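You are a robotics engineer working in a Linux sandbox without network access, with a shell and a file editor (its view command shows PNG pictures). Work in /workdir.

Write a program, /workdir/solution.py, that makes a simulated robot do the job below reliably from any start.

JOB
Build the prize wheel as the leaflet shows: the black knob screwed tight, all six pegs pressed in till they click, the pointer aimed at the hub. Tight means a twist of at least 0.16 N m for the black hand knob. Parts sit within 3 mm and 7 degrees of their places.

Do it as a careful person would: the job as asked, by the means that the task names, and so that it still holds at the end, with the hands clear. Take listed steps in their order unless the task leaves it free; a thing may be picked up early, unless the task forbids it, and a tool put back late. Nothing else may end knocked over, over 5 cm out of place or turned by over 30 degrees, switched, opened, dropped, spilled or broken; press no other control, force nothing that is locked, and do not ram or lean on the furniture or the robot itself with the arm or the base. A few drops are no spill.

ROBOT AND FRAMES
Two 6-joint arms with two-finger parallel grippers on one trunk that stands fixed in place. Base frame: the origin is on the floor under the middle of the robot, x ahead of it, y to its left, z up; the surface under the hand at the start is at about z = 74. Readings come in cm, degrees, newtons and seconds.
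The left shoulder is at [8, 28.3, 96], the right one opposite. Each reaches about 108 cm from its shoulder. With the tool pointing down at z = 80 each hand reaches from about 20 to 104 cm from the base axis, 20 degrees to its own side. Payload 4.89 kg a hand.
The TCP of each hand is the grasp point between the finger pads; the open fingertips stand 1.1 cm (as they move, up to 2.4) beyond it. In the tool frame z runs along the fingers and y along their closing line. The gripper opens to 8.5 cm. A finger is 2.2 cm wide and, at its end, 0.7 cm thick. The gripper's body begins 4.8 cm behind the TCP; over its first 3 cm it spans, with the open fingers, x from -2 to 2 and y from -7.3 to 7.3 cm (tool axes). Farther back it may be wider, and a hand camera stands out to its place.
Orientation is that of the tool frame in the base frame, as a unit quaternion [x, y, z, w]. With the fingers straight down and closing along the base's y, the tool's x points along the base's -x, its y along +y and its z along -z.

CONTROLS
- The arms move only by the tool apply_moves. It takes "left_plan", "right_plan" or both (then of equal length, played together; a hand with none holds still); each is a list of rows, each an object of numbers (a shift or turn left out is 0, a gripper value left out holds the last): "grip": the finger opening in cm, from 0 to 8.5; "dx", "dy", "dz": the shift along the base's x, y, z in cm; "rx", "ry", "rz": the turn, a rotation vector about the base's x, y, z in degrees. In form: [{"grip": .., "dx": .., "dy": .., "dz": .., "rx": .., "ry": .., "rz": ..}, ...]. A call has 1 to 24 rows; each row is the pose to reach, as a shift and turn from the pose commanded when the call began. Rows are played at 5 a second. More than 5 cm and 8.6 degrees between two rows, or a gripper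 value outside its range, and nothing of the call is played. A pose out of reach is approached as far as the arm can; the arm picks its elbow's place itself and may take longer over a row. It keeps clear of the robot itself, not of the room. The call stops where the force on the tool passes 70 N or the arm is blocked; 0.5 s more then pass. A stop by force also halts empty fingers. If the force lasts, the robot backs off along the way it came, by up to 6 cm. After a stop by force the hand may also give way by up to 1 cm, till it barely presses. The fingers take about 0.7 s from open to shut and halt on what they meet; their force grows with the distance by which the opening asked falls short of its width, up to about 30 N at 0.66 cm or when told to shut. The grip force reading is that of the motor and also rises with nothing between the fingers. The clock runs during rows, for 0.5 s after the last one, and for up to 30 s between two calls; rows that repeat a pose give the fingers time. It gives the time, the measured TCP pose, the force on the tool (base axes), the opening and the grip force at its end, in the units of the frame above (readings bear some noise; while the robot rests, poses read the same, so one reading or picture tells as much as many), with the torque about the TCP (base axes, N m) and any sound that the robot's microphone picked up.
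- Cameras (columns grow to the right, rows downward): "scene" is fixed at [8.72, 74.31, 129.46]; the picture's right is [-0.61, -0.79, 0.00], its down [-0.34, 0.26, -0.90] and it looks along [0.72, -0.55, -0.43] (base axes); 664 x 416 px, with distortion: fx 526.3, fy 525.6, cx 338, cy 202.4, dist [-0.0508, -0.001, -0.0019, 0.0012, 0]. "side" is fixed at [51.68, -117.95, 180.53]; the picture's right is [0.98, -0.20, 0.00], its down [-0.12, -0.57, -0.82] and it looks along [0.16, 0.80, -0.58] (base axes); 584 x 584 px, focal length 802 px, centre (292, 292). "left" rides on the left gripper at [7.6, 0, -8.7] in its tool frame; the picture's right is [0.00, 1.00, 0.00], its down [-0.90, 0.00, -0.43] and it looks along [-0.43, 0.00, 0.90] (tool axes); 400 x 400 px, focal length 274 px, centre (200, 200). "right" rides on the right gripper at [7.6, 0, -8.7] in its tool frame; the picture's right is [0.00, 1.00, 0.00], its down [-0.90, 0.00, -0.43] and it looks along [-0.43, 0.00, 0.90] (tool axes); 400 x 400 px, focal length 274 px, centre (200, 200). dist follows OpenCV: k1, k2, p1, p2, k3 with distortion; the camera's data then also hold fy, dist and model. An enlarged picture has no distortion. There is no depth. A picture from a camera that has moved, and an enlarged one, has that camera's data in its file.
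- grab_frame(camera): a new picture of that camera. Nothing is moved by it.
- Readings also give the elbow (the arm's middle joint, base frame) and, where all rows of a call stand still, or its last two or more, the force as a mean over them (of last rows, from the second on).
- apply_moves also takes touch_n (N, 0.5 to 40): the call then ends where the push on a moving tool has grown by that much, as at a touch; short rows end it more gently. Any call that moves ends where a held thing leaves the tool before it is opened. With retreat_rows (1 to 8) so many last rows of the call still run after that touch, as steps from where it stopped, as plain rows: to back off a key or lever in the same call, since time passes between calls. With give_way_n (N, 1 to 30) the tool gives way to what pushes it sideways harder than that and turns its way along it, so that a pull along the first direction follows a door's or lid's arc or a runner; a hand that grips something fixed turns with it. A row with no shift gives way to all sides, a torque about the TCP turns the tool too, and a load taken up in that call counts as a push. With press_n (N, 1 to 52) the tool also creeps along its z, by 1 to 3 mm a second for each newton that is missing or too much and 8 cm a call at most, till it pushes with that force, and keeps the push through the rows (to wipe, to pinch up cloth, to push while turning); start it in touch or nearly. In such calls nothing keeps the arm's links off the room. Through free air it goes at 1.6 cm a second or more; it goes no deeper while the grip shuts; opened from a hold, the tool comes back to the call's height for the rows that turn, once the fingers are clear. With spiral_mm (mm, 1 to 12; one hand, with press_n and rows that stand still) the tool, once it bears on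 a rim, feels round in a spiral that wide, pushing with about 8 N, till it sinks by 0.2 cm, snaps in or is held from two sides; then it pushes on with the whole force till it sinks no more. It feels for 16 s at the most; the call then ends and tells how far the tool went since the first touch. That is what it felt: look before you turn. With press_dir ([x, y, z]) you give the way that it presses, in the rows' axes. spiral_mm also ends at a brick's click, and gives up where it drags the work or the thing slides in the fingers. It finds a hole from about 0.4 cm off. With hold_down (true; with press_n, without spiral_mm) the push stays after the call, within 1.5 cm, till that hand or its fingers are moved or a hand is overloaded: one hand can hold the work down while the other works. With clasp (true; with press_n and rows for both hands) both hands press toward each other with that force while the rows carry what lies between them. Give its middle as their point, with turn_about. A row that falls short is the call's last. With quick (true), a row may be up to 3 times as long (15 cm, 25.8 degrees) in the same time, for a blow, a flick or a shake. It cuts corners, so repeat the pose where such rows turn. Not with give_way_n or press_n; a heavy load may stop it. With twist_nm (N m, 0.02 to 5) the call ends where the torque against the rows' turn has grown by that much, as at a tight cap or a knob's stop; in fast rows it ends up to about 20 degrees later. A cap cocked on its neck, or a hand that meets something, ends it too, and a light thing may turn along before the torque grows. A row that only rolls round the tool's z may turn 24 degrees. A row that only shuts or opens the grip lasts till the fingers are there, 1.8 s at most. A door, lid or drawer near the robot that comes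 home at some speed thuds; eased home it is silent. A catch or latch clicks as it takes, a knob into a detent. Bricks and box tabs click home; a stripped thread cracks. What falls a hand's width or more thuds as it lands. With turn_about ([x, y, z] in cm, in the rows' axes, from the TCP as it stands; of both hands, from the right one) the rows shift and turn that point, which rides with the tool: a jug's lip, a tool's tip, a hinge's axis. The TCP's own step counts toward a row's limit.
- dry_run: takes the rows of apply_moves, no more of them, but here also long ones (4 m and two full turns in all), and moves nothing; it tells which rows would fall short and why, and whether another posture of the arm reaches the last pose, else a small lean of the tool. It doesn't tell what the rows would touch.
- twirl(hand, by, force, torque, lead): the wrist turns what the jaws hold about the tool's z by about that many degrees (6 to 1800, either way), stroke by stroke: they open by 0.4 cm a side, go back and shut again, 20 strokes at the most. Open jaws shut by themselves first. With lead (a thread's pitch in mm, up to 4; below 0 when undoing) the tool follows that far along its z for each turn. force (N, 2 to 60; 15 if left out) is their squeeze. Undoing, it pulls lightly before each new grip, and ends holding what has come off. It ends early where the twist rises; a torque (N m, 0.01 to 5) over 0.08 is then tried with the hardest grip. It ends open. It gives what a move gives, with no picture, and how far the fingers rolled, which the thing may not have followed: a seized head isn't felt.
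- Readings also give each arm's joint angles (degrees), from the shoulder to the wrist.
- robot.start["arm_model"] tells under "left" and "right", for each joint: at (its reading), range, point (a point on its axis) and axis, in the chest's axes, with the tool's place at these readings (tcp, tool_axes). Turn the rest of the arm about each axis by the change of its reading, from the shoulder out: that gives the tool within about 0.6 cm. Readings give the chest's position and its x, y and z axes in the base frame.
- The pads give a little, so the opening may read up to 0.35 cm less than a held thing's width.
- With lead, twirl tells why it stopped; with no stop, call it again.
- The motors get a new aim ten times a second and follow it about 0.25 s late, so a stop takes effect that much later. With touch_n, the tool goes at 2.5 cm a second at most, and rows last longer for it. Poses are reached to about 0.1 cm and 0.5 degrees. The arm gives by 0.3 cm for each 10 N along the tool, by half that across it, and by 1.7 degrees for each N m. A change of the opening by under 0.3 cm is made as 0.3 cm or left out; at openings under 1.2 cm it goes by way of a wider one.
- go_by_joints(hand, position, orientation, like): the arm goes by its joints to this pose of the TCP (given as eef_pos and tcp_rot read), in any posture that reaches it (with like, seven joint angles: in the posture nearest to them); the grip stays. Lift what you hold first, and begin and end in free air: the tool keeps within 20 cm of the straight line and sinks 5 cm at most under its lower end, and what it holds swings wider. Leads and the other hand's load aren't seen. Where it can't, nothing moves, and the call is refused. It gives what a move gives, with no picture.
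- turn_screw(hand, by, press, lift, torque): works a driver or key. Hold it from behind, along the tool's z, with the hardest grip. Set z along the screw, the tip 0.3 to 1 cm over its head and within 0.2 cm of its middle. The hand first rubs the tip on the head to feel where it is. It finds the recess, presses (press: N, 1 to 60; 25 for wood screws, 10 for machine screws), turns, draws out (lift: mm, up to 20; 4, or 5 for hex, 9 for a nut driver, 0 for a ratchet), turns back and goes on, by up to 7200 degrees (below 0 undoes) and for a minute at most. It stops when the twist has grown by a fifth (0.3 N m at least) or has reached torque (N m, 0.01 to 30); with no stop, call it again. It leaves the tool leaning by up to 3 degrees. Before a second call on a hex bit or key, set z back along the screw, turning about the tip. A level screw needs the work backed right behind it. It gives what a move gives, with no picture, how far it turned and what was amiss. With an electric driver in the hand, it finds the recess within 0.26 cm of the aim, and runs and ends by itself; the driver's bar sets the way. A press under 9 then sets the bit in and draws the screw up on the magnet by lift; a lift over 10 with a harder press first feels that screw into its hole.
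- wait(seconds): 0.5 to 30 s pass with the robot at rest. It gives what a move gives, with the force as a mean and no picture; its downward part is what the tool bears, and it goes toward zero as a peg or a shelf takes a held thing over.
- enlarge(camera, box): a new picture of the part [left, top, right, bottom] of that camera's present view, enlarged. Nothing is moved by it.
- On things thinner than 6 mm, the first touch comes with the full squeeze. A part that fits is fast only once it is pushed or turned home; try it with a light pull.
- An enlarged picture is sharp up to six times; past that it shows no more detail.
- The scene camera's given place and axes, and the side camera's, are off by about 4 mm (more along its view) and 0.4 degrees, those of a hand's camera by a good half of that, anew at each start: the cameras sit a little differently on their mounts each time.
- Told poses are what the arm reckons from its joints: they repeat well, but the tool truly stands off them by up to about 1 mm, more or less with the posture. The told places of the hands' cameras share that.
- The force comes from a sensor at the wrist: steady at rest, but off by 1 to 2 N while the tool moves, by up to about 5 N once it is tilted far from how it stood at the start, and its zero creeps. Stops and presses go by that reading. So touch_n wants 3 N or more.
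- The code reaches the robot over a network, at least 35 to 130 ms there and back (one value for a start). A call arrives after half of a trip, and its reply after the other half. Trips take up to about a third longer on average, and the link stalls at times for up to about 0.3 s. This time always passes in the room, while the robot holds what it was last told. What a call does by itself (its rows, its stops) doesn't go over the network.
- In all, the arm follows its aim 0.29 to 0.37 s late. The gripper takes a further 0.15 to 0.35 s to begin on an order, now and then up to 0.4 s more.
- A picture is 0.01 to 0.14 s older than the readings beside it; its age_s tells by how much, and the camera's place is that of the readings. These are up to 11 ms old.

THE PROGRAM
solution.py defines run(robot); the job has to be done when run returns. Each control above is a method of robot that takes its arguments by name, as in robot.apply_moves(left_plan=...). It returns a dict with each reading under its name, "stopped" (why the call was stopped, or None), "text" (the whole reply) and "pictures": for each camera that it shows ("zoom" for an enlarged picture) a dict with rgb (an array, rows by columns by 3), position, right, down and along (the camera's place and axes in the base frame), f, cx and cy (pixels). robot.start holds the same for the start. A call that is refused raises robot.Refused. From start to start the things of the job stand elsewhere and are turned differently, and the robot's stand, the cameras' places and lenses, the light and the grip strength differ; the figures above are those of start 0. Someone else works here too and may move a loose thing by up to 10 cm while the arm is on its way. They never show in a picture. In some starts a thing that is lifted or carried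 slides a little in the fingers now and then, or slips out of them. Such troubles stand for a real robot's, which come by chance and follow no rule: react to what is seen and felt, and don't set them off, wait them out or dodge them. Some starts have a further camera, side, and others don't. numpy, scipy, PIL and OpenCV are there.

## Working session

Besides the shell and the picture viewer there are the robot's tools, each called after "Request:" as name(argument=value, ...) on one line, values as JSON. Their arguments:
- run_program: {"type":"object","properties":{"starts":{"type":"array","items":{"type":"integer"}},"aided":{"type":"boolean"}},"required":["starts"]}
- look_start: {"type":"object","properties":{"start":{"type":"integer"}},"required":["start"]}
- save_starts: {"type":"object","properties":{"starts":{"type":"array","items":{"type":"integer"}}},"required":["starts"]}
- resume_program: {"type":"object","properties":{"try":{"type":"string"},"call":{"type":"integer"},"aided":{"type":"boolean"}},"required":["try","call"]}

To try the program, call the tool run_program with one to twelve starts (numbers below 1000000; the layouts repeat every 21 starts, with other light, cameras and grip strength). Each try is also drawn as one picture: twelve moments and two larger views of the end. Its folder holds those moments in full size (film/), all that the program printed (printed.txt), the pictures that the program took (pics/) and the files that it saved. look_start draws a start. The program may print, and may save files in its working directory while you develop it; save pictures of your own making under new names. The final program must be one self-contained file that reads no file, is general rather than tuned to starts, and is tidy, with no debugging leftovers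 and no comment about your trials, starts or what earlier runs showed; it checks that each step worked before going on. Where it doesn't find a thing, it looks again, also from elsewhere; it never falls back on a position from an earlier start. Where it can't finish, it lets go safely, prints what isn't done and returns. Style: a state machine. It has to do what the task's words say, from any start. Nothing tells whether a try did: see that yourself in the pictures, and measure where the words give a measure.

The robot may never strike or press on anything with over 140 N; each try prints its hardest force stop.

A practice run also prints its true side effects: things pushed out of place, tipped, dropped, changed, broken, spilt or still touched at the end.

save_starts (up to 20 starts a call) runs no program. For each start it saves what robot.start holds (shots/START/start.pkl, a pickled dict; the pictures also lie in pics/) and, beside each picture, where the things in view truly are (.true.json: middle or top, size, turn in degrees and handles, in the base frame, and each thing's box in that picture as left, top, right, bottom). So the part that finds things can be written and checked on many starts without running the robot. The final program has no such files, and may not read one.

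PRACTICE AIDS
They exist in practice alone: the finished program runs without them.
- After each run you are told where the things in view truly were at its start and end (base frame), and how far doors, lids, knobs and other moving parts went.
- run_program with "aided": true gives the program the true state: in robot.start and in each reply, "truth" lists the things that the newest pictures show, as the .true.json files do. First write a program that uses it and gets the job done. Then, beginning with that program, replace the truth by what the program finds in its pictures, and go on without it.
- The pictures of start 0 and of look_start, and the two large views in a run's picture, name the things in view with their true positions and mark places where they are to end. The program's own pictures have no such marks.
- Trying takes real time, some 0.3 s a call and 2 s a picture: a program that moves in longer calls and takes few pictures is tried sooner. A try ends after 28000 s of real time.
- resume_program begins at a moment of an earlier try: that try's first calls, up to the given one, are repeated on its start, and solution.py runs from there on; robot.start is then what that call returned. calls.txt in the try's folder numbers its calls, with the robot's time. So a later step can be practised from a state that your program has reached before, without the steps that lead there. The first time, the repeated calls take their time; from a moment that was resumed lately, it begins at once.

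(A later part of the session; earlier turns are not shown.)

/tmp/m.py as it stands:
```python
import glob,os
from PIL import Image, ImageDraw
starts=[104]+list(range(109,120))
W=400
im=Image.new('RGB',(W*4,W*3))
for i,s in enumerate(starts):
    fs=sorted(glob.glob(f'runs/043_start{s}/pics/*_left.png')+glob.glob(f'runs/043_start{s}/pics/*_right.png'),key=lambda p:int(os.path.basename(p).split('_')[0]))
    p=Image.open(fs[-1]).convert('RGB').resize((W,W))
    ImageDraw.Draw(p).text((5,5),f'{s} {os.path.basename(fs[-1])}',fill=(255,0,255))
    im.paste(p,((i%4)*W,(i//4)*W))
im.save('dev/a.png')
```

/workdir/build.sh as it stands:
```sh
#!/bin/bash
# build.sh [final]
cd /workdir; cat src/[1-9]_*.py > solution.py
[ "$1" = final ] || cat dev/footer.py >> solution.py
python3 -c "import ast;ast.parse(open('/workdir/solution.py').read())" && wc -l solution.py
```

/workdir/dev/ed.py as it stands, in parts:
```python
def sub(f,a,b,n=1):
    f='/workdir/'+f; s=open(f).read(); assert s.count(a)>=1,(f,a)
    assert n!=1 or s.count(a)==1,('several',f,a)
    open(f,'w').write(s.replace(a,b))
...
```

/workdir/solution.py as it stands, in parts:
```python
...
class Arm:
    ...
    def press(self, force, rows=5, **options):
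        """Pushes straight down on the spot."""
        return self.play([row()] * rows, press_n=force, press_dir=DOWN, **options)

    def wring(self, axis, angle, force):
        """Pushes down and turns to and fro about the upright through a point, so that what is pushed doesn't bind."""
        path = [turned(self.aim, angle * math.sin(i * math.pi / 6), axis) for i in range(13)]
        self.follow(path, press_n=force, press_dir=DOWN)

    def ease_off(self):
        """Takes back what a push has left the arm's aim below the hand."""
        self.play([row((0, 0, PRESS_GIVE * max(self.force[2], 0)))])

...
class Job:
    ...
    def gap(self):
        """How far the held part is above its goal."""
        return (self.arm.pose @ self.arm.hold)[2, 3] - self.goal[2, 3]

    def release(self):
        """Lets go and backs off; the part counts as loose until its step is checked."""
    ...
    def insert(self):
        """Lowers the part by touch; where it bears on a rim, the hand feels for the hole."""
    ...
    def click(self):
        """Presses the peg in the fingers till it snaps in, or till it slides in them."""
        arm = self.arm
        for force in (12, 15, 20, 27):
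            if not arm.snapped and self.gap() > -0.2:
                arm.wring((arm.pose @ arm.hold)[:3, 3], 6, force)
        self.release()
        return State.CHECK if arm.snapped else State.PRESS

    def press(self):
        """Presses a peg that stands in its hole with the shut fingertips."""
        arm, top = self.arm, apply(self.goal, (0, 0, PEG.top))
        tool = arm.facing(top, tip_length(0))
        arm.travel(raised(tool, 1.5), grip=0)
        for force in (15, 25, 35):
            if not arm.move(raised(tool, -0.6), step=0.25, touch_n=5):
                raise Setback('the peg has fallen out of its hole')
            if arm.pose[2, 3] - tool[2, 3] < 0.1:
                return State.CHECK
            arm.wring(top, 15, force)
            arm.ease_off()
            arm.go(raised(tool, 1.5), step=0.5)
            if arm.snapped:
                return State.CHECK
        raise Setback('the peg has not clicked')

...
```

```bash
cd /workdir; sed -n 960,1360p solution.py; cat dev/ed.py; ls src
```

```text
    snug: bool              # whether the part is held so that it can be fitted; if not, it can only be moved aside


def pillars(things):
    """Rows of (x, y, radius, top): upright cylinders round the pieces of (kind, pose) pairs."""
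    rows = []
    for kind, pose in things:
        for piece in kind.solid:
            points = apply(pose, piece)
            middle = (points.min(axis=0) + points.max(axis=0))[:2] / 2
            rows.append((*middle, norm(points[:, :2] - middle, axis=1).max(), points[:, 2].max()))
    return np.reshape(rows, (-1, 4))


def pads_over(point, tips, yaw, lean, width):
    """The tool pose with the middle of the pads on a point and the fingertips at a height."""
    pad = apply(tool_at((0, 0, 0), yaw, lean), PAD + (0, 0, tip_length(width)))
    height = tips - pad[:, 2].min()
    off_level = np.abs(pad[:, 2] + height - point[2])
    level = pad[off_level < off_level.min() + 0.08]
    return tool_at((*(point[:2] - level[:, :2].mean(axis=0)), height), yaw, lean)


def snug_grasps(kind, pose):
    """(cost, tool pose, width) for the grasps that hold a part square to its axis, with a level closing line."""
    leans = RIGHTING_LEANS if kind.lying(pose) else LEANS
    floor = kind.lowest(pose) + min(kind.tips, 0.1)
    headings = kind.grips or range(0, 360, 15)
    if upturned(pose):
        pose = pose @ frame(2 * np.array(kind.waist), pitch=180)
    if tilt_of(pose) > 1:
        uphill = heading(pose[2, :2])
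        headings = [a for a in (uphill, uphill + 180) if min((abs(wrap(a - grip)) for grip in kind.grips), default=0) < 8]
    for yaw, lean in itertools.product(headings, leans):
        tool = pose @ pads_over(np.array(kind.waist), kind.tips, yaw, lean, kind.width)
        tool = raised(tool, max(floor - apply(tool, PAD + (0, 0, tip_length(kind.width)))[:, 2].min(), 0))
        yield 0.0 if leans is RIGHTING_LEANS else 0.4 * max(abs(lean) - kind.easy_lean, 0), tool, kind.width


def loose_grasps(kind, pose):
    """(cost, tool pose, width) for grasps from any side and off the middle, for a part that is hard to get at."""
    for turn in range(0, 360, 15):
        axes = frame(yaw=yaw_of(pose) + turn)
        points = apply(inv(axes) @ pose, kind.points)
        low, high = points.min(axis=0), points.max(axis=0)
        width = high[1] - low[1]
        for aside, lean in itertools.product((0, 0.4, -0.4, 0.8, -0.8), (0, 15, -15, 30)) if width < WIDE - JAW_GAP else ():
            middle = (low + high) / 2 + (aside, 0, 0)
            tool = axes @ pads_over(middle, max(low[2] + 0.1, middle[2] - 0.8), 0, lean, width)
            yield 2 + 3 * abs(aside) + 3 * abs(math.sin(math.radians(2 * turn))) + width / 2, tool, width


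def clearance(tool, opening, obstacles):
    """The least gap between the hand and the obstacles."""
    points = apply(tool, hand_points(round(opening, 1)))
    near = obstacles[obstacles[:, 3] > points[:, 2].min()]
    near = near[norm(near[:, :2] - tool[:2, 3], axis=1) < near[:, 2] + 17]
    points = points[points[:, 2] < near[:, 3].max(initial=0) + 1]
    aside = np.hypot(points[:, :1] - near[:, 0], points[:, 1:2] - near[:, 1]) - near[:, 2]
    return np.maximum(aside, points[:, 2:] - near[:, 3]).min(initial=9.0)


def strain(arm, tool, opening, rise, obstacles):
    """How awkward a pose is, with a straight way of rise above it; infinite if it can't be taken."""
    spare, roll, joint = arm.posture(raised(tool, rise))
    if spare < 0.6 or abs(roll) > 155 or abs(tool[2, 1]) > 0.15 or not -62 < lean_of(tool) < 37:
        return math.inf
    if joint[2] - rise < 10 or norm((joint - PARKING * (1, -arm.side, 1))[:2]) < 30:
        return math.inf
    gap = clearance(tool, opening, obstacles)
    if gap < 0.15:
        return math.inf
    stretch = 0.4 * max(3 - spare, 0) + 3 * max(1.6 - spare, 0)
    return abs(lean_of(tool)) / 10 + (roll / 70) ** 2 + 3 * max(1 - gap, 0) + stretch


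def find_grasps(arms, kind, pose, obstacles, snug=True):
    """The grasps that the arms can take, the easiest first."""
    grasps = [Grasp(cost + strain(arm, tool, width + JAW_GAP, kind.top, obstacles), arm, tool, width, snug)
              for cost, tool, width in (snug_grasps if snug else loose_grasps)(kind, pose) for arm in arms]
    return sorted((grasp for grasp in grasps if grasp.cost < math.inf), key=lambda grasp: grasp.cost)


def way_out(kind, pose, obstacles):
    """The level shift that takes a hemmed-in part into the most room."""
    points = apply(pose, kind.points)[:, None, :2]

    def room(shift):
        return (norm(points + shift[:2] - obstacles[:, :2], axis=2) - obstacles[:, 2]).min(initial=9.0)
    return 3 * max(map(direction, range(0, 360, 15)), key=lambda way: sum(room(way * k) for k in (1, 2, 3)))


def clear_of(point, obstacles):
    """The obstacles without those that stand on a point, as what a part is threaded on does."""
    return obstacles[norm(obstacles[:, :2] - point[:2], axis=1) > 1.2]


def placing_strain(arm, kind, tool, width, goal, obstacles):
    """How awkward it is to set a part at a goal with the tool in a pose. The knob is screwed on from straight above."""
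    if kind is KNOB and goal[2, 3] > HUB_TOP and tilt_of(tool) < 178:
        return math.inf
    return strain(arm, tool, width + LET_GO, kind.stroke + 1, clear_of(goal[:, 3], obstacles))


def placeable(arms, kind, seat, obstacles):
    """Whether any grasp at all can bring a part to a seat."""
    return any(placing_strain(arm, kind, tool, width, seat, obstacles) < math.inf
               for _, tool, width in snug_grasps(kind, seat) for arm in arms)


def best_turn(arm, kind, hold, width, goal, obstacles):
    """The cost of setting a held part at a goal, and the best of the turns that leave the part looking the same."""
    return min((placing_strain(arm, kind, goal @ frame(yaw=turn) @ inv(hold), width, goal, obstacles), turn)
               for turn in range(0, 360, kind.period or 15))


def easiest(grasps, kind, pose, goal, obstacles):
    """The cost of the easiest way to take a part to a goal in one grasp, and that grasp; None if there is none."""
    best, placing = (math.inf, None), {}
    for grasp in grasps:
        if grasp.cost >= best[0]:
            break
        hold = inv(grasp.tool) @ pose
        alike = grasp.snug and not kind.period and tilt_of(goal) < 1
        key = (grasp.arm, round(hold[0, 2], 2)) if alike else id(grasp)
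        if key not in placing:
            placing[key] = best_turn(grasp.arm, kind, hold, grasp.width, goal, obstacles)[0]
        if grasp.cost + placing[key] < best[0]:
            best = grasp.cost + placing[key], grasp
    return best


def onward_cost(arms, kind, pose, seat, obstacles):
    """The cost of the next move from a pose: to the seat, or for a lying part, to stand it up where it is."""
    grasps = find_grasps(arms, kind, pose, obstacles)
    cost = easiest(grasps, kind, pose, seat, obstacles)[0]
    if cost == math.inf and kind.stands and kind.lying(pose):
        cost = easiest(grasps, kind, pose, kind.resting(frame(pose[:3, 3]), 0), obstacles)[0] + REGRASP
    return cost


def plan_rest(grasps, kind, pose, spots, seat, obstacles, arms):
    """The cost, grasp and resting pose of the best way to one of some free spots, with the next move in mind."""
    laid = frame(pitch=90) if upturned(pose) else pose
    laid = kind.resting(frame(-apply(laid, kind.waist)) @ laid, 0)
    ways = [(grasps, frame(yaw=yaw) @ laid) for yaw in range(0, 360 if tilt_of(pose) > 1 else kind.period or 1, 30)]
    if kind.stands and kind.lying(pose):
        ways.insert(0, ([grasp for grasp in grasps if grasp.snug], kind.resting(frame(), 0)))
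    best = math.inf, None, None
    for spot, (options, attitude) in itertools.product(spots, ways):
        rest = frame((*spot, 0)) @ attitude
        cost, grasp = easiest(options, kind, pose, rest, obstacles)
        if cost < best[0]:
            cost += min(onward_cost(arms, kind, rest, seat, obstacles), DEAD_END) + REGRASP * kind.lying(rest)
            best = min(best, (cost, grasp, rest), key=lambda way: way[0])
    return best


# ---------------------------------------------------------------------------- what stands where

FAR_EDGE = 104.0            # no hand reaches beyond this
SHARP = 20.0                # pixels for each cm; with fewer, a peg can't be told from the wheel's lettering
NO_OBSTACLES = np.zeros((0, 4))


@dataclass(eq=False)
class Step:
    kind: Kind
    offset: np.ndarray      # the seat, from the wheel for a peg and from the base otherwise
    hover: float            # from this high over the seat the camera sees past the part
    marks: list = None      # outlines at the seat, in its frame


@dataclass(eq=False)
class Sighting:
    kind: Kind
    pose: np.ndarray
    score: float

    @property
    def middle(self):
        return apply(self.pose, self.kind.waist)

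    @property
    def sure(self):
        return self.score > 0.72 or self.kind is WHEEL

    def near(self, other, distance):
        return norm((self.middle - other.middle)[:2]) < distance

    def same(self, other):
        """Whether two sightings can only be of one part; the kit has several of none but the pegs."""
        return self.kind is other.kind and (self.kind is not PEG or self.near(other, 1.2))


def leaflet():
    """The steps in their order."""
    def under(kind, depth):
        return [([piece - (0, 0, depth) for piece in pieces], colour) for pieces, colour in kind.marks]
    holes = [frame(HOLE_RING * direction(a) + (0, 0, WHEEL_FACE - WHEEL_SEAT)) for a in range(0, 360, 60)]
    return [Step(DISC, frame((0, 0, BASE_TOP)), 7.0),
            Step(WHEEL, frame((0, 0, WHEEL_SEAT)), 7.0),
            Step(WASHER, frame((0, 0, HUB_TOP)), 4.0),
            Step(KNOB, frame((0, 0, KNOB_SEAT)), 4.5, under(WASHER, KNOB_SEAT - HUB_TOP)),
            *(Step(PEG, hole, 4.0, PEG_HOLE) for hole in holes),
            Step(POST, frame((SOCKET, 0, BASE_TOP)), 6.2, POST_HOLE),
            Step(POINTER, frame((SOCKET, 0, POST_SHOULDER)), 6.0, under(POST, POST_SHOULDER - BASE_TOP))]


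class Bench:
    """The base with what is built on it, and the loose parts as they were last seen."""

    def __init__(self):
        self.base, self.wheel = None, None
        self.todo, self.built, self.loose = leaflet(), [], []
        self.mistaken = []                  # sightings that did not stand a closer look
        self.trays = NO_OBSTACLES           # the edges of trays round the chosen part, if it lies on the table

    def seat(self, step):
        return (self.wheel if step.kind is PEG else self.base) @ step.offset

    @property
    def drift(self):
        """How far the wheel has turned from where the leaflet shows it."""
        return wrap(yaw_of(self.wheel) - yaw_of(self.base))

    def fixtures(self):
        return pillars([(BASE, self.base)] + [(step.kind, self.seat(step)) for step in self.built])

    def obstacles(self, but=None):
        loose = pillars((part.kind, part.pose) for part in self.loose if part is not but and part.sure)
        return np.vstack([self.fixtures(), loose, self.trays])

    def around(self, part):
        """The obstacles round a loose part; what it rests on is none."""
        obstacles = self.obstacles(but=part)
        return obstacles[obstacles[:, 3] > part.kind.lowest(part.pose) + 0.2]

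    def workable(self, arms, shift):
        """Whether the hands could do all steps that are left if the base were shifted."""
        things = [(BASE, frame(shift) @ self.base)]
        for step in self.built + self.todo:
            seat = frame(shift) @ self.seat(step)
            if step in self.todo and not placeable(arms, step.kind, seat, pillars(things)):
                return False
            things.append((step.kind, seat))
        return True

    def way_into_reach(self, arms):
        """The shortest clear shift of the base that brings it well into reach; None if there is none."""
        base = pillars([(BASE, self.base)])
        others = np.vstack([pillars((part.kind, part.pose) for part in self.loose if part.sure), self.trays])
        others = others[(norm(others[:, None, :2] - base[:, :2], axis=2) > base[:, 2]).all(axis=1)]

        def cost(shift):
            room = norm(others[:, None, :2] - base[:, :2] - shift[:2], axis=2) - others[:, 2:3] - base[:, 2]
            return norm(shift) + 10 * max(0.5 - room.min(initial=1.0), 0)
        for shift in sorted((length * direction(a) for length in range(3, 14) for a in range(90, 271, 15)), key=cost):
            if self.workable(arms, shift) and self.workable(arms, shift * (1 - 2 / norm(shift))):
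                return shift
        return None

    def sightings(self, kind):
        return [part for part in self.loose if part.kind is kind]

    def complete(self):
        """Whether the base and a part for each step have been seen well."""
        return self.base is not None and all(any(part.sure for part in self.sightings(step.kind)) for step in self.todo)

    def rounds(self):
        """The loose parts that look the same from all sides."""
        return [part for part in self.loose if not part.kind.period and not part.kind.lying(part.pose)]

    def yardstick(self, arm):
        """The round part that is best for calibrating an arm's camera: sure, within easy reach and large."""
        def rank(part):
            return not part.sure, max(norm(part.middle - arm.shoulder), 78) - 20 * part.score - part.kind.radius
        return min(self.rounds(), key=rank)

    def forget(self, part):
        self.loose = [old for old in self.loose if old is not part]

    def note(self, part):
        """Enters a sure sighting in place of the others of that part."""
        self.loose = [old for old in self.loose if not old.same(part)] + [part]

    def enter(self, step, done):
        """Counts a step as done, or as still to do."""
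        if step.kind is WHEEL:
            self.wheel = self.seat(step)
        if done:
            self.built.append(self.todo.pop(self.todo.index(step)))
        else:
            self.todo.insert(0, self.built.pop())

    def hide(self, view, *kinds):
        """Marks in a view where the fitted parts of some kinds stand."""
        for step in self.built:
            if step.kind in kinds:
                view.hide(step.kind.solid, self.seat(step))

    def attitudes(self, kind, view, mask):
        """The ways in which a part can rest on what a patch lies on: the table, the wheel, the base or its tray."""
        carriers = [top for carrier, pose, top in ((WHEEL, self.wheel, WHEEL_FACE), (BASE, self.base, BASE_TOP))
                    if pose is not None and sample(view.cover(carrier.solid, pose), centroid(mask)) > 0.5]
        on_table = share_round(view, mask, cloth) > 0.5 and WHEEL_FACE not in carriers
        level = 0.0 if on_table else carriers[0] if carriers else kind.tray
        upright = frame((0, 0, level)) if level == kind.tray > 0 else kind.resting(frame(), level)
        return [upright] + [kind.resting(frame(pitch=tilt), level) for tilt, _ in kind.fallen]

    def can_be(self, part, view):
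        """Whether a sighting is within reach and is not a fitted part, a known mistake, a wheel's hub or its lettering."""
        others = [Sighting(step.kind, self.seat(step), 1.0) for step in self.built] + self.mistaken
        wheels = [wheel.pose for wheel in self.sightings(WHEEL)] + [self.wheel] * (self.wheel is not None)
        from_hub = min((norm((part.middle - wheel[:3, 3])[:2]) for wheel in wheels), default=math.inf)
        hub = part.kind in (PEG, POST) and from_hub < 2.5
        lettering = part.kind is PEG and from_hub < 7 and view.scale(part.middle) < SHARP
        known = any(other.kind is part.kind and other.near(part, 1.2) for other in others)
        return part.middle[0] < FAR_EDGE and not (hub or lettering or known)

    def spot(self, kind, view):
        """The loose parts of a kind that a view may show, the likeliest first; a patch can give several."""
        self.hide(view, kind)
        if kind is WHEEL:
            found = spot_wheel(view, 0.0)
        else:
            guesses = [(mask, pose) for mask in blobs(view, kind.blob) for pose in self.attitudes(kind, view, mask)]
            found = [match for match in (match_patch(kind, view, *guess) for guess in guesses) if match[1] > 0.55]
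        parts = [Sighting(kind, pose, score - 0.08 * kind.lying(pose)) for pose, score in found]
        return sorted((part for part in parts if self.can_be(part, view)), key=lambda part: -part.score)

    def scan(self, view):
        """Notes the loose parts in a view, and forgets those that are no longer there."""
        if self.base is None:
            self.spot_base(view)
        for kind in dict.fromkeys(step.kind for step in self.todo):
            for old in self.sightings(kind):
                if view.shows(apply(old.pose, kind.points)).all() and filled(kind, view, old.pose) < 0.1:
                    self.forget(old)
            found = self.spot(kind, view)
            for new in found:
                rivals = [old for old in self.sightings(kind) if old.near(new, kind.radius + 0.8)]
                if not any(old.score >= new.score and (old in found or old.near(new, 1.5)) for old in rivals):
                    self.loose = [old for old in self.loose if old not in rivals] + [new]

    def spot_base(self, view):
        """Finds the base anew in a view; tells whether it is there."""
        found = spot_axle(view) if self.wheel is None else spot_wheel(view, WHEEL_SEAT)
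        for pose, _ in found:
            if self.wheel is not None:
                self.wheel = pose
            self.base = turn_to_nose(view, pose)
        return bool(found)

    def track(self, views, whole):
        """Corrects the poses of wheel and base, and the base's turn if the views show the whole; tells whether they fit."""
        wheel = self.wheel
        if wheel is not None:
            wheel, quality = refine(WHEEL.marks[:1], views, wheel, 0.8, turn=0)
            if quality < 0.5:
                return False
            wheel = turn_to_sectors(views[0], wheel)
            for view, step in itertools.product(views, self.built):
                view.hide(step.kind.solid, wheel if step.kind is WHEEL else self.seat(step))
        guesses = [self.base, turn_to_nose(views[0], self.base)] if whole else [self.base]
        base, quality = best_fit(refine(BASE.marks, views, guess, 0.8, turn=30 * whole) for guess in guesses)
        if quality > 0.6:
            self.base, self.wheel = base, wheel
        return quality > 0.6


# ---------------------------------------------------------------------------- the job

STATIONS = ((75, 36), (76, -18), (78, 8), (88, 45), (88, 15), (88, -15), (62, -15), (62, 15), (62, 45), (75, 62), (75, -42))
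RELAY_STATIONS = ((64, 5), (64, -20), (64, 30), (82, 5))
CALIBRATION_VIEWS = ((0, 0, (0, 0, 16)), (65, 0, (3, 4, 9)), (30, 25, (-1, -3, 12)),    # turn, lean, spot in the tool frame
                     (-30, -15, (5, 4, 12)), (-65, 0, (3, -4, 9)), (0, 0, (0, 0, 6)))
VIEW_TURNS = (0, 70, -70, 130)
KNOB_TIGHT, KNOB_AIM = 0.19, 0.25       # N m; both have a margin over the 0.16 asked for
MAX_ROLL, MAX_STROKES = 145, 14
MAX_DRIFT = 3.5                         # degrees that the wheel may be left turned
MAX_SETBACKS = 12                       # in one step


class State(enum.Enum):
    SURVEY = enum.auto()
    CALIBRATE = enum.auto()
    CHOOSE = enum.auto()
    PULL = enum.auto()
    FIND = enum.auto()
    PLAN = enum.auto()
    DRAG = enum.auto()
    PICK = enum.auto()
    SET_DOWN = enum.auto()
    AIM = enum.auto()
    INSERT = enum.auto()
    THREAD = enum.auto()
    TIGHTEN = enum.auto()
    CLICK = enum.auto()
    PRESS = enum.auto()
    CHECK = enum.auto()
def sub(f,a,b,n=1):
    f='/workdir/'+f; s=open(f).read(); assert s.count(a)>=1,(f,a)
    assert n!=1 or s.count(a)==1,('several',f,a)
    open(f,'w').write(s.replace(a,b))
def between(f,a,b,new):
    f='/workdir/'+f; s=open(f).read(); i=s.index(a); j=s.index(b,i) if b else len(s); open(f,'w').write(s[:i]+new+s[j:])
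G,K,V,A,P,B,J=['src/'+x for x in ('1_geometry.py','2_kit.py','3_vision.py','4_arm.py','5_plan.py','6_bench.py','7_job.py')]
1_geometry.py
2_kit.py
3_vision.py
4_arm.py
5_plan.py
6_bench.py
7_job.py
```

```bash
cd /workdir; python - <<'E'
import sys; sys.path.insert(0,'dev')
from ed import *
sub(J,'''        """Presses the peg in the fingers till it snaps in, or till it slides in them."""
        arm = self.arm
        for force in (12, 15, 20, 27):
            if not arm.snapped and self.gap() > -0.2:
                arm.wring((arm.pose @ arm.hold)[:3, 3], 6, force)
        self.release()
''','''        """Presses the peg in the fingers till it snaps in and on to its seat, or till it slides in them."""
        arm = self.arm
        for force in (12, 15, 20, 27):
            if not arm.snapped and self.gap() > -0.2:
                arm.wring((arm.pose @ arm.hold)[:3, 3], 6, force)
        if arm.snapped:
            arm.press(12)
        self.release()
''')
sub(J,'''            arm.wring(top, 15, force)
            arm.ease_off()
''','''            arm.wring(top, 15, force)
            if arm.snapped:
                arm.press(15)
            arm.ease_off()
''')
E
./build.sh final; diff solution.py dev/final_043.py; python /tmp/u.py; md5sum solution.py
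```

```text
1874 solution.py
1789c1789
<         """Presses the peg in the fingers till it snaps in and on to its seat, or till it slides in them."""
---
>         """Presses the peg in the fingers till it snaps in, or till it slides in them."""
1794,1795d1793
<         if arm.snapped:
<             arm.press(12)
1810,1811d1807
<             if arm.snapped:
<                 arm.press(15)
def __init__
def __init__
def __init__
def __init__
def survey
def calibrate
def choose
def pull
def find
def plan
def drag
def pick
def set_down
def thread
def tighten
def click
def check
def turn_back
def recover
def leave
2f75897e2c8150f6af7d13f0a474b463  solution.py
```

Request:
run_program(starts=[120,121,122,123,124,125,126,127,128,129,130,131])

```text
start 120: the program ran to its end; ended at 796 s after 374 calls; force stops 0; side effects: none; picture: runs/048_start120/film.png
truly, at the start (base frame, cm): walnut wheel base middle [81.4, 5.9, 77.6], turned -94.0 degrees; white bearing disc middle [65.0, 37.0, 74.4], turned -177.0 degrees; rainbow wheel middle [81.2, 31.9, 75.4], turned 98.0 degrees; thick brass washer middle [88.5, -21.5, 76.3], turned -90.0 degrees; square pointer post middle [88.5, -11.3, 77.3], turned -90.0 degrees; red pointer middle [88.7, -16.4, 76.6], turned 4.0 degrees; white wheel peg middle [71.2, -13.4, 76.2], turned -90.0 degrees; white wheel peg middle [75.8, -13.4, 76.2], turned -90.0 degrees; white wheel peg middle [71.2, -18.0, 76.2], turned -90.0 degrees; white wheel peg middle [75.8, -18.0, 76.2], turned -90.0 degrees; white wheel peg middle [71.2, -22.6, 76.2], turned -90.0 degrees; white wheel peg middle [75.8, -22.6, 76.2], turned -90.0 degrees; black hand knob middle [65.7, 9.2, 75.3], turned -167.0 degrees
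truly, at the end (base frame, cm): walnut wheel base middle [81.4, 5.9, 77.6], turned -96.0 degrees; white bearing disc middle [81.7, 7.7, 76.4], turned 147.0 degrees; rainbow wheel middle [81.7, 7.7, 78.2], turned -99.0 degrees; thick brass washer middle [81.7, 7.7, 79.8], turned -129.0 degrees; square pointer post middle [80.4, -3.4, 77.2], turned -6.0 degrees; red pointer middle [80.4, -3.0, 79.1], turned -96.0 degrees; white wheel peg middle [88.6, 10.4, 78.4], turned -68.0 degrees; white wheel peg middle [87.4, 3.1, 78.4], turned -85.0 degrees; white wheel peg middle [82.8, 15.0, 78.4], turned -68.0 degrees; white wheel peg middle [75.9, 12.4, 78.4], turned -83.0 degrees; white wheel peg middle [80.5, 0.4, 78.4], turned -70.0 degrees; white wheel peg middle [74.8, 5.1, 78.4], turned -68.0 degrees; black hand knob middle [81.6, 7.7, 81.5], turned -148.0 degrees; gold ball finial middle [68.5, 57.0, 75.1], turned -90.0 degrees; gold ball finial middle [68.5, 62.5, 75.1], turned -90.0 degrees; candy chalkboard middle [68.5, 71.3, 78.4], turned -90.0 degrees
the prize wheel is built: the knob bore 0.25 N m, 6 pegs were heard to click

start 121: the program ran to its end; ended at 818 s after 367 calls; force stops 0; side effects: none; picture: runs/048_start121/film.png
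truly, at the start (base frame, cm): walnut wheel base middle [88.8, 17.6, 77.6], turned -94.0 degrees; white bearing disc middle [67.1, 29.2, 74.4], turned -144.0 degrees; rainbow wheel middle [88.9, 45.4, 75.4], turned 171.0 degrees; thick brass washer middle [87.9, -11.2, 76.3], turned 6.0 degrees; square pointer post middle [88.5, -1.3, 77.3], turned -90.0 degrees; red pointer middle [88.1, -6.5, 76.6], turned 0.0 degrees; white wheel peg middle [71.2, -3.4, 76.2], turned -90.0 degrees; white wheel peg middle [75.8, -3.4, 76.2], turned -90.0 degrees; white wheel peg middle [71.2, -8.0, 76.2], turned -90.0 degrees; white wheel peg middle [75.8, -8.0, 76.2], turned -90.0 degrees; white wheel peg middle [71.2, -12.6, 76.2], turned -90.0 degrees; white wheel peg middle [75.8, -12.6, 76.2], turned -90.0 degrees; black hand knob middle [73.8, 20.9, 75.3], turned 32.0 degrees
truly, at the end (base frame, cm): walnut wheel base middle [88.8, 17.5, 77.6], turned -94.0 degrees; white bearing disc middle [88.9, 19.4, 76.4], turned -148.0 degrees; rainbow wheel middle [88.9, 19.4, 78.2], turned -94.0 degrees; thick brass washer middle [88.9, 19.4, 79.8], turned 62.0 degrees; square pointer post middle [88.1, 8.3, 77.2], turned 176.0 degrees; red pointer middle [88.2, 8.7, 79.1], turned -94.0 degrees; white wheel peg middle [88.4, 12.0, 78.4], turned -65.0 degrees; white wheel peg middle [82.3, 16.1, 78.4], turned -61.0 degrees; white wheel peg middle [89.4, 26.8, 78.4], turned -63.0 degrees; white wheel peg middle [82.8, 23.5, 78.4], turned -63.0 degrees; white wheel peg middle [95.6, 22.6, 78.4], turned -48.0 degrees; white wheel peg middle [95.0, 15.3, 78.5], turned -50.0 degrees; black hand knob middle [88.9, 19.4, 81.5], turned -24.0 degrees; gold ball finial middle [68.5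, 67.0, 75.1], turned -90.0 degrees; gold ball finial middle [68.5, 72.5, 75.1], turned -90.0 degrees
the prize wheel is built: the knob bore 0.26 N m, 6 pegs were heard to click

start 122: the program ran to its end; ended at 901 s after 418 calls; force stops 0; side effects: none; picture: runs/048_start122/film.png
truly, at the start (base frame, cm): walnut wheel base middle [90.2, 10.2, 77.6], turned -73.0 degrees; white bearing disc middle [71.2, 22.1, 74.4], turned -177.0 degrees; rainbow wheel middle [88.5, 38.4, 75.4], turned -23.0 degrees; thick brass washer middle [93.5, -21.5, 76.3], turned -90.0 degrees; square pointer post middle [93.5, -11.3, 77.3], turned -90.0 degrees; red pointer middle [93.1, -16.5, 76.6], turned 0.0 degrees; white wheel peg middle [76.2, -13.4, 76.2], turned -90.0 degrees; white wheel peg middle [80.8, -13.4, 76.2], turned -90.0 degrees; white wheel peg middle [76.2, -18.0, 76.2], turned -90.0 degrees; white wheel peg middle [80.8, -18.0, 76.2], turned -90.0 degrees; white wheel peg middle [76.2, -22.6, 76.2], turned -90.0 degrees; white wheel peg middle [80.8, -22.6, 76.2], turned -90.0 degrees; black hand knob middle [69.2, -6.0, 75.3], turned 26.0 degrees
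truly, at the end (base frame, cm): walnut wheel base middle [90.1, 10.2, 77.6], turned -74.0 degrees; white bearing disc middle [89.6, 12.0, 76.4], turned 168.0 degrees; rainbow wheel middle [89.6, 12.0, 78.2], turned -77.0 degrees; thick brass washer middle [89.6, 12.0, 79.8], turned -137.0 degrees; square pointer post middle [92.7, 1.3, 77.2], turned -164.0 degrees; red pointer middle [92.6, 1.6, 79.1], turned -74.0 degrees; white wheel peg middle [95.0, 17.1, 78.4], turned -61.0 degrees; white wheel peg middle [91.2, 4.8, 78.4], turned -92.0 degrees; white wheel peg middle [96.6, 9.9, 78.4], turned -62.0 degrees; white wheel peg middle [84.2, 7.0, 78.4], turned -79.0 degrees; white wheel peg middle [87.9, 19.2, 78.5], turned -61.0 degrees; white wheel peg middle [82.5, 14.2, 78.4], turned -46.0 degrees; black hand knob middle [89.6, 12.0, 81.5], turned 56.0 degrees; gold ball finial middle [73.5, 57.0, 75.1], turned -90.0 degrees
the prize wheel is built: the knob bore 0.26 N m, 6 pegs were heard to click

start 123: the program ran to its end; ended at 760 s after 360 calls; force stops 0; side effects: none; picture: runs/048_start123/film.png
truly, at the start (base frame, cm): walnut wheel base middle [86.0, 13.9, 77.6], turned -5.0 degrees; white bearing disc middle [70.1, 30.7, 74.4], turned -58.0 degrees; rainbow wheel middle [87.8, 41.1, 75.4], turned -113.0 degrees; thick brass washer middle [88.5, -11.5, 76.3], turned -90.0 degrees; square pointer post middle [88.5, -1.3, 77.3], turned -90.0 degrees; red pointer middle [88.1, -6.5, 76.6], turned 0.0 degrees; white wheel peg middle [71.2, -3.4, 76.2], turned -90.0 degrees; white wheel peg middle [75.8, -3.4, 76.2], turned -90.0 degrees; white wheel peg middle [71.2, -8.0, 76.2], turned -90.0 degrees; white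 wheel peg middle [75.8, -8.0, 76.2], turned -90.0 degrees; white wheel peg middle [71.2, -12.6, 76.2], turned -90.0 degrees; white wheel peg middle [75.8, -12.6, 76.2], turned -90.0 degrees; black hand knob middle [65.6, 7.1, 75.3], turned -10.0 degrees
truly, at the end (base frame, cm): walnut wheel base middle [86.0, 14.0, 77.6], turned -6.0 degrees; white bearing disc middle [84.1, 14.2, 76.4], turned -64.0 degrees; rainbow wheel middle [84.1, 14.2, 78.2], turned -5.0 degrees; thick brass washer middle [84.1, 14.1, 79.8], turned -109.0 degrees; square pointer post middle [95.2, 13.1, 77.2], turned -96.0 degrees; red pointer middle [94.8, 13.1, 79.1], turned -6.0 degrees; white wheel peg middle [91.5, 13.5, 78.4], turned -65.0 degrees; white wheel peg middle [76.7, 14.8, 78.4], turned -65.0 degrees; white wheel peg middle [80.9, 20.8, 78.4], turned -63.0 degrees; white wheel peg middle [79.9, 8.1, 78.4], turned -66.0 degrees; white wheel peg middle [87.3, 7.5, 78.4], turned -81.0 degrees; white wheel peg middle [88.3, 20.2, 78.4], turned -64.0 degrees; black hand knob middle [84.1, 14.2, 81.5], turned 0.0 degrees
the prize wheel is built: the knob bore 0.28 N m, 6 pegs were heard to click

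start 124: the program ran to its end; ended at 891 s after 411 calls; force stops 0; side effects: none; picture: runs/048_start124/film.png
truly, at the start (base frame, cm): walnut wheel base middle [83.6, 8.2, 77.6], turned -92.0 degrees; white bearing disc middle [66.3, 15.8, 74.4], turned -151.0 degrees; rainbow wheel middle [79.4, 40.1, 75.4], turned 140.0 degrees; thick brass washer middle [83.5, -21.5, 76.3], turned -90.0 degrees; square pointer post middle [83.5, -11.3, 77.3], turned -90.0 degrees; red pointer middle [83.9, -16.4, 76.6], turned 4.0 degrees; white wheel peg middle [66.2, -13.4, 76.2], turned -90.0 degrees; white wheel peg middle [70.8, -13.4, 76.2], turned -90.0 degrees; white wheel peg middle [66.2, -18.0, 76.2], turned -90.0 degrees; white wheel peg middle [70.8, -18.0, 76.2], turned -90.0 degrees; white wheel peg middle [66.2, -22.6, 76.2], turned -90.0 degrees; white wheel peg middle [70.8, -22.6, 76.2], turned -90.0 degrees; black hand knob middle [66.1, 5.1, 75.3], turned -16.0 degrees
truly, at the end (base frame, cm): walnut wheel base middle [83.4, 8.2, 77.6], turned -97.0 degrees; white bearing disc middle [83.7, 10.0, 76.4], turned -159.0 degrees; rainbow wheel middle [83.7, 10.0, 78.2], turned -99.0 degrees; thick brass washer middle [83.7, 10.0, 79.8], turned -99.0 degrees; square pointer post middle [82.3, -1.1, 77.2], turned -7.0 degrees; red pointer middle [82.4, -0.7, 79.1], turned -97.0 degrees; white wheel peg middle [89.5, 5.4, 78.4], turned -84.0 degrees; white wheel peg middle [90.6, 12.7, 78.4], turned -68.0 degrees; white wheel peg middle [77.9, 14.7, 78.4], turned -68.0 degrees; white wheel peg middle [84.8, 17.3, 78.4], turned -69.0 degrees; white wheel peg middle [82.6, 2.7, 78.4], turned -69.0 degrees; white wheel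 peg middle [76.8, 7.3, 78.4], turned -69.0 degrees; black hand knob middle [83.7, 10.0, 81.5], turned 28.0 degrees; gold ball finial middle [63.5, 57.0, 75.1], turned -90.0 degrees; gold ball finial middle [63.5, 62.5, 75.1], turned -90.0 degrees; candy chalkboard middle [63.5, 71.3, 78.4], turned -90.0 degrees
pick: the knob is not where it was
the prize wheel is built: the knob bore 0.26 N m, 6 pegs were heard to click

start 125: the program ran to its end; ended at 818 s after 383 calls; force stops 0; side effects: none; picture: runs/048_start125/film.png
truly, at the start (base frame, cm): walnut wheel base middle [84.3, 5.2, 77.6], turned -92.0 degrees; white bearing disc middle [66.3, 11.5, 74.4], turned 89.0 degrees; rainbow wheel middle [80.1, 31.4, 75.4], turned -162.0 degrees; thick brass washer middle [88.5, -21.5, 76.3], turned -90.0 degrees; square pointer post middle [88.5, -11.3, 77.3], turned -90.0 degrees; red pointer middle [88.7, -16.9, 76.6], turned 2.0 degrees; white wheel peg middle [71.2, -13.4, 76.2], turned -90.0 degrees; white wheel peg middle [75.8, -13.4, 76.2], turned -90.0 degrees; white wheel peg middle [71.2, -18.0, 76.2], turned -90.0 degrees; white wheel peg middle [75.8, -18.0, 76.2], turned -90.0 degrees; white wheel peg middle [71.2, -22.6, 76.2], turned -90.0 degrees; white wheel peg middle [75.8, -22.6, 76.2], turned -90.0 degrees; black hand knob middle [66.6, -5.5, 75.3], turned -110.0 degrees
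truly, at the end (base frame, cm): walnut wheel base middle [84.3, 5.1, 77.6], turned -91.0 degrees; white bearing disc middle [84.4, 7.0, 76.4], turned 87.0 degrees; rainbow wheel middle [84.4, 7.0, 78.2], turned -91.0 degrees; thick brass washer middle [84.4, 7.0, 79.8], turned -1.0 degrees; square pointer post middle [84.1, -4.2, 77.2], turned -1.0 degrees; red pointer middle [84.1, -3.9, 79.1], turned -91.0 degrees; white wheel peg middle [77.9, 3.4, 78.4], turned -78.0 degrees; white wheel peg middle [90.8, 10.6, 78.4], turned -77.0 degrees; white wheel peg middle [84.5, 14.4, 78.4], turned -77.0 degrees; white wheel peg middle [78.0, 10.8, 78.4], turned -76.0 degrees; white wheel peg middle [90.7, 3.2, 78.4], turned -78.0 degrees; white wheel peg middle [84.3, -0.4, 78.4], turned -92.0 degrees; black hand knob middle [84.3, 7.0, 81.5], turned -83.0 degrees; gold ball finial middle [68.5, 57.0, 75.1], turned -90.0 degrees; gold ball finial middle [68.5, 62.5, 75.1], turned -90.0 degrees; candy chalkboard middle [68.5, 71.3, 78.4], turned -90.0 degrees
the prize wheel is built: the knob bore 0.26 N m, 6 pegs were heard to click

start 126: the program ran to its end; ended at 813 s after 372 calls; force stops 0; side effects: none; picture: runs/048_start126/film.png
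truly, at the start (base frame, cm): walnut wheel base middle [86.4, 18.4, 77.6], turned -108.0 degrees; white bearing disc middle [66.5, 35.2, 74.4], turned 145.0 degrees; rainbow wheel middle [85.4, 54.4, 75.4], turned 4.0 degrees; thick brass washer middle [88.5, -11.5, 76.3], turned -90.0 degrees; square pointer post middle [88.5, -1.3, 77.3], turned -90.0 degrees; red pointer middle [88.1, -6.5, 76.6], turned 0.0 degrees; white wheel peg middle [71.2, -3.4, 76.2], turned -90.0 degrees; white wheel peg middle [75.8, -3.4, 76.2], turned -90.0 degrees; white wheel peg middle [71.2, -8.0, 76.2], turned -90.0 degrees; white wheel peg middle [75.8, -8.0, 76.2], turned -90.0 degrees; white wheel peg middle [71.2, -12.6, 76.2], turned -90.0 degrees; white wheel peg middle [75.8, -12.6, 76.2], turned -90.0 degrees; black hand knob middle [68.5, 12.1, 75.3], turned -141.0 degrees
truly, at the end (base frame, cm): walnut wheel base middle [86.4, 18.4, 77.6], turned -108.0 degrees; white bearing disc middle [87.1, 20.2, 76.4], turned 142.0 degrees; rainbow wheel middle [87.0, 20.2, 78.2], turned -110.0 degrees; thick brass washer middle [87.0, 20.2, 79.8], turned -33.0 degrees; square pointer post middle [83.5, 9.6, 77.2], turned -18.0 degrees; red pointer middle [83.7, 9.9, 79.1], turned -108.0 degrees; white wheel peg middle [89.6, 27.1, 78.4], turned -30.0 degrees; white wheel peg middle [94.3, 21.5, 78.4], turned -52.0 degrees; white wheel peg middle [79.8, 18.9, 78.4], turned -68.0 degrees; white wheel peg middle [82.3, 25.9, 78.4], turned -90.0 degrees; white wheel peg middle [84.5, 13.2, 78.4], turned -52.0 degrees; white wheel peg middle [91.8, 14.5, 78.4], turned -69.0 degrees; black hand knob middle [87.0, 20.2, 81.5], turned -95.0 degrees; gold ball finial middle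 [68.5, 67.0, 75.1], turned -90.0 degrees; gold ball finial middle [68.5, 72.5, 75.1], turned -90.0 degrees
the prize wheel is built: the knob bore 0.26 N m, 6 pegs were heard to click

start 127: the program ran to its end; ended at 831 s after 398 calls; force stops 0; side effects: none; picture: runs/048_start127/film.png
truly, at the start (base frame, cm): walnut wheel base middle [82.0, 11.5, 77.6], turned -93.0 degrees; white bearing disc middle [68.7, 34.3, 74.4], turned 69.0 degrees; rainbow wheel middle [90.7, 37.7, 75.4], turned -95.0 degrees; thick brass washer middle [88.5, -16.5, 76.3], turned -90.0 degrees; square pointer post middle [88.5, -6.3, 77.3], turned -90.0 degrees; red pointer middle [88.9, -12.0, 76.6], turned 3.0 degrees; white wheel peg middle [71.2, -8.4, 76.2], turned -90.0 degrees; white wheel peg middle [75.8, -8.4, 76.2], turned -90.0 degrees; white wheel peg middle [71.2, -13.0, 76.2], turned -90.0 degrees; white wheel peg middle [75.8, -13.0, 76.2], turned -90.0 degrees; white wheel peg middle [71.2, -17.6, 76.2], turned -90.0 degrees; white wheel peg middle [75.8, -17.6, 76.2], turned -90.0 degrees; black hand knob middle [60.9, 3.1, 75.3], turned -146.0 degrees
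truly, at the end (base frame, cm): walnut wheel base middle [81.9, 11.5, 77.6], turned -96.0 degrees; white bearing disc middle [82.1, 13.3, 76.4], turned 49.0 degrees; rainbow wheel middle [82.1, 13.4, 78.2], turned -95.0 degrees; thick brass washer middle [82.1, 13.4, 79.8], turned -125.0 degrees; square pointer post middle [81.0, 2.2, 77.2], turned -5.0 degrees; red pointer middle [81.1, 2.6, 79.1], turned -95.0 degrees; white wheel peg middle [76.1, 17.6, 78.4], turned -60.0 degrees; white wheel peg middle [88.8, 16.5, 78.4], turned -66.0 degrees; white wheel peg middle [82.8, 20.7, 78.4], turned -67.0 degrees; white wheel peg middle [81.5, 6.0, 78.4], turned -81.0 degrees; white wheel peg middle [88.2, 9.1, 78.4], turned -67.0 degrees; white wheel peg middle [75.4, 10.2, 78.4], turned -81.0 degrees; black hand knob middle [82.1, 13.4, 81.5], turned 152.0 degrees; gold ball finial middle [68.5, 62.0, 75.1], turned -90.0 degrees; gold ball finial middle [68.5, 67.5, 75.1], turned -90.0 degrees; candy chalkboard middle [68.5, 76.3, 78.4], turned -90.0 degrees
aim: the wheel slipped out of the fingers
the prize wheel is built: the knob bore 0.27 N m, 6 pegs were heard to click

start 128: the program ran to its end; ended at 752 s after 361 calls; force stops 0; side effects: none; picture: runs/048_start128/film.png
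truly, at the start (base frame, cm): walnut wheel base middle [86.5, 15.8, 77.6], turned -176.0 degrees; white bearing disc middle [73.4, 36.7, 74.4], turned 16.0 degrees; rainbow wheel middle [88.1, 45.7, 75.4], turned 171.0 degrees; thick brass washer middle [88.5, -11.5, 76.3], turned -90.0 degrees; square pointer post middle [88.5, -1.3, 77.3], turned -90.0 degrees; red pointer middle [88.5, -5.6, 76.6], turned -4.0 degrees; white wheel peg middle [71.2, -3.4, 76.2], turned -90.0 degrees; white wheel peg middle [75.8, -3.4, 76.2], turned -90.0 degrees; white wheel peg middle [71.2, -8.0, 76.2], turned -90.0 degrees; white wheel peg middle [75.8, -8.0, 76.2], turned -90.0 degrees; white wheel peg middle [71.2, -12.6, 76.2], turned -90.0 degrees; white wheel peg middle [75.8, -12.6, 76.2], turned -90.0 degrees; black hand knob middle [68.3, 15.3, 75.3], turned -150.0 degrees
truly, at the end (base frame, cm): walnut wheel base middle [86.4, 15.9, 77.6], turned -177.0 degrees; white bearing disc middle [88.3, 16.0, 76.4], turned 4.0 degrees; rainbow wheel middle [88.4, 16.0, 78.2], turned -176.0 degrees; thick brass washer middle [88.4, 16.0, 79.8], turned -56.0 degrees; square pointer post middle [77.2, 15.4, 77.2], turned -87.0 degrees; red pointer middle [77.5, 15.4, 79.1], turned -177.0 degrees; white wheel peg middle [92.5, 9.9, 78.4], turned -72.0 degrees; white wheel peg middle [85.2, 9.3, 78.4], turned -72.0 degrees; white wheel peg middle [84.2, 22.1, 78.4], turned -71.0 degrees; white wheel peg middle [81.0, 15.4, 78.4], turned -72.0 degrees; white wheel peg middle [91.6, 22.7, 78.4], turned -56.0 degrees; white wheel peg middle [95.8, 16.6, 78.4], turned -86.0 degrees; black hand knob middle [88.3, 16.0, 81.5], turned -110.0 degrees
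the prize wheel is built: the knob bore 0.28 N m, 6 pegs were heard to click

start 129: the program ran to its end; ended at 839 s after 387 calls; force stops 0; side effects: none; picture: runs/048_start129/film.png
truly, at the start (base frame, cm): walnut wheel base middle [87.0, 4.1, 77.6], turned -92.0 degrees; white bearing disc middle [67.1, 12.7, 74.4], turned 119.0 degrees; rainbow wheel middle [77.4, 30.9, 75.4], turned 11.0 degrees; thick brass washer middle [88.5, -25.9, 76.3], turned -89.0 degrees; square pointer post middle [88.5, -16.3, 77.3], turned -90.0 degrees; red pointer middle [88.1, -21.5, 76.6], turned 0.0 degrees; white wheel peg middle [71.2, -18.4, 76.2], turned -90.0 degrees; white wheel peg middle [75.8, -18.4, 76.2], turned -90.0 degrees; white wheel peg middle [71.2, -23.0, 76.2], turned -90.0 degrees; white wheel peg middle [75.8, -23.0, 76.2], turned -90.0 degrees; white wheel peg middle [71.2, -27.6, 76.2], turned -90.0 degrees; white wheel peg middle [75.8, -27.6, 76.2], turned -90.0 degrees; black hand knob middle [68.9, 2.1, 75.3], turned 132.0 degrees
truly, at the end (base frame, cm): walnut wheel base middle [86.9, 4.2, 77.6], turned -93.0 degrees; white bearing disc middle [87.0, 6.0, 76.4], turned 114.0 degrees; rainbow wheel middle [87.0, 6.0, 78.2], turned -95.0 degrees; thick brass washer middle [87.0, 6.0, 79.8], turned -5.0 degrees; square pointer post middle [86.4, -5.1, 77.2], turned -3.0 degrees; red pointer middle [86.4, -4.8, 79.1], turned -92.0 degrees; white wheel peg middle [93.7, 9.1, 78.4], turned -81.0 degrees; white wheel peg middle [87.7, 13.4, 78.4], turned -64.0 degrees; white wheel peg middle [93.1, 1.8, 78.4], turned -66.0 degrees; white wheel peg middle [81.0, 10.3, 78.4], turned -65.0 degrees; white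 wheel peg middle [86.3, -1.3, 78.4], turned -81.0 degrees; white wheel peg middle [80.3, 2.9, 78.4], turned -66.0 degrees; black hand knob middle [87.0, 6.0, 81.5], turned 153.0 degrees; gold ball finial middle [68.5, 52.0, 75.1], turned -90.0 degrees; gold ball finial middle [68.5, 57.5, 75.1], turned -90.0 degrees; candy chalkboard middle [68.5, 66.3, 78.4], turned -90.0 degrees
the prize wheel is built: the knob bore 0.26 N m, 6 pegs were heard to click

start 130: the program ran to its end; ended at 839 s after 383 calls; force stops 0; side effects: none; picture: runs/048_start130/film.png
truly, at the start (base frame, cm): walnut wheel base middle [82.7, 9.7, 77.6], turned -100.0 degrees; white bearing disc middle [60.6, 33.4, 74.4], turned 18.0 degrees; rainbow wheel middle [77.6, 39.0, 75.4], turned -11.0 degrees; thick brass washer middle [83.5, -21.5, 76.3], turned -90.0 degrees; square pointer post middle [83.5, -11.3, 77.3], turned -90.0 degrees; red pointer middle [83.1, -16.5, 76.6], turned 0.0 degrees; white wheel peg middle [66.2, -13.4, 76.2], turned -90.0 degrees; white wheel peg middle [70.8, -13.4, 76.2], turned -90.0 degrees; white wheel peg middle [66.2, -18.0, 76.2], turned -90.0 degrees; white wheel peg middle [70.8, -18.0, 76.2], turned -90.0 degrees; white wheel peg middle [66.2, -22.6, 76.2], turned -90.0 degrees; white wheel peg middle [70.8, -22.6, 76.2], turned -90.0 degrees; black hand knob middle [64.2, 1.5, 75.3], turned -34.0 degrees
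truly, at the end (base frame, cm): walnut wheel base middle [82.6, 9.7, 77.6], turned -102.0 degrees; rainbow wheel middle [83.0, 11.6, 78.2], turned -102.0 degrees; thick brass washer middle [83.0, 11.6, 79.8], turned 2.0 degrees; square pointer post middle [80.7, 0.6, 77.2], turned -12.0 degrees; red pointer middle [80.7, 0.9, 79.1], turned -101.0 degrees; white wheel peg middle [90.1, 13.8, 78.4], turned -73.0 degrees; white wheel peg middle [88.5, 6.6, 78.4], turned -74.0 degrees; white wheel peg middle [77.5, 16.6, 78.4], turned -91.0 degrees; white wheel peg middle [76.0, 9.3, 78.4], turned -74.0 degrees; white wheel peg middle [84.6, 18.8, 78.4], turned -57.0 degrees; white wheel peg middle [81.4, 4.3, 78.4], turned -39.0 degrees; black hand knob middle [83.0, 11.6, 81.5], turned -34.0 degrees; orange candy cup middle [72.5, 60.0, 75.7], turned -90.0 degrees
the prize wheel is built: the knob bore 0.25 N m, 6 pegs were heard to click

start 131: the program ran to its end; ended at 809 s after 378 calls; force stops 0; side effects: none; picture: runs/048_start131/film.png
truly, at the start (base frame, cm): walnut wheel base middle [86.5, 4.4, 77.6], turned -98.0 degrees; white bearing disc middle [66.7, 32.5, 74.4], turned -134.0 degrees; rainbow wheel middle [87.5, 37.0, 75.4], turned -136.0 degrees; thick brass washer middle [88.5, -21.5, 76.3], turned -90.0 degrees; square pointer post middle [88.5, -11.3, 77.3], turned -90.0 degrees; red pointer middle [88.1, -16.5, 76.6], turned 0.0 degrees; white wheel peg middle [71.2, -13.4, 76.2], turned -90.0 degrees; white wheel peg middle [75.8, -13.4, 76.2], turned -90.0 degrees; white wheel peg middle [71.2, -18.0, 76.2], turned -90.0 degrees; white wheel peg middle [75.8, -18.0, 76.2], turned -90.0 degrees; white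 wheel peg middle [71.2, -22.6, 76.2], turned -90.0 degrees; white wheel peg middle [75.8, -22.6, 76.2], turned -90.0 degrees; black hand knob middle [68.3, 4.4, 75.3], turned 140.0 degrees; gold ball finial middle [68.5, 57.0, 75.1], turned -90.0 degrees; orange candy cup middle [77.5, 60.0, 75.7], turned -90.0 degrees; gold ball finial middle [68.5, 62.5, 75.1], turned -90.0 degrees
truly, at the end (base frame, cm): walnut wheel base middle [86.5, 4.4, 77.6], turned -101.0 degrees; white bearing disc middle [86.8, 6.3, 76.4], turned -145.0 degrees; rainbow wheel middle [86.8, 6.2, 78.2], turned -103.0 degrees; thick brass washer middle [86.8, 6.2, 79.8], turned -148.0 degrees; square pointer post middle [84.8, -4.8, 77.2], turned -11.0 degrees; red pointer middle [84.9, -4.4, 79.1], turned -100.0 degrees; white wheel peg middle [85.1, -1.0, 78.4], turned -90.0 degrees; white wheel peg middle [93.9, 8.3, 78.4], turned -75.0 degrees; white wheel peg middle [88.6, 13.4, 78.4], turned -72.0 degrees; white wheel peg middle [79.7, 4.1, 78.4], turned -89.0 degrees; white wheel peg middle [81.5, 11.3, 78.4], turned -58.0 degrees; white wheel peg middle [92.2, 1.2, 78.4], turned -60.0 degrees; black hand knob middle [86.8, 6.3, 81.5], turned 147.0 degrees; gold ball finial middle [68.5, 57.0, 75.1], turned -90.0 degrees; gold ball finial middle [68.5, 62.5, 75.1], turned -90.0 degrees; candy chalkboard middle [68.5, 71.3, 78.4], turned -90.0 degrees
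the prize wheel is built: the knob bore 0.27 N m, 6 pegs were heard to click
```

```bash
cd /workdir; cp solution.py dev/final_048.py; rm -rf dev/src_v048; cp -r src dev/src_v048; sed -i 's/^starts=.*/starts=list(range(120,132))/; s/043_/048_/g' /tmp/m.py; python /tmp/m.py
```

```text
(no output)
```

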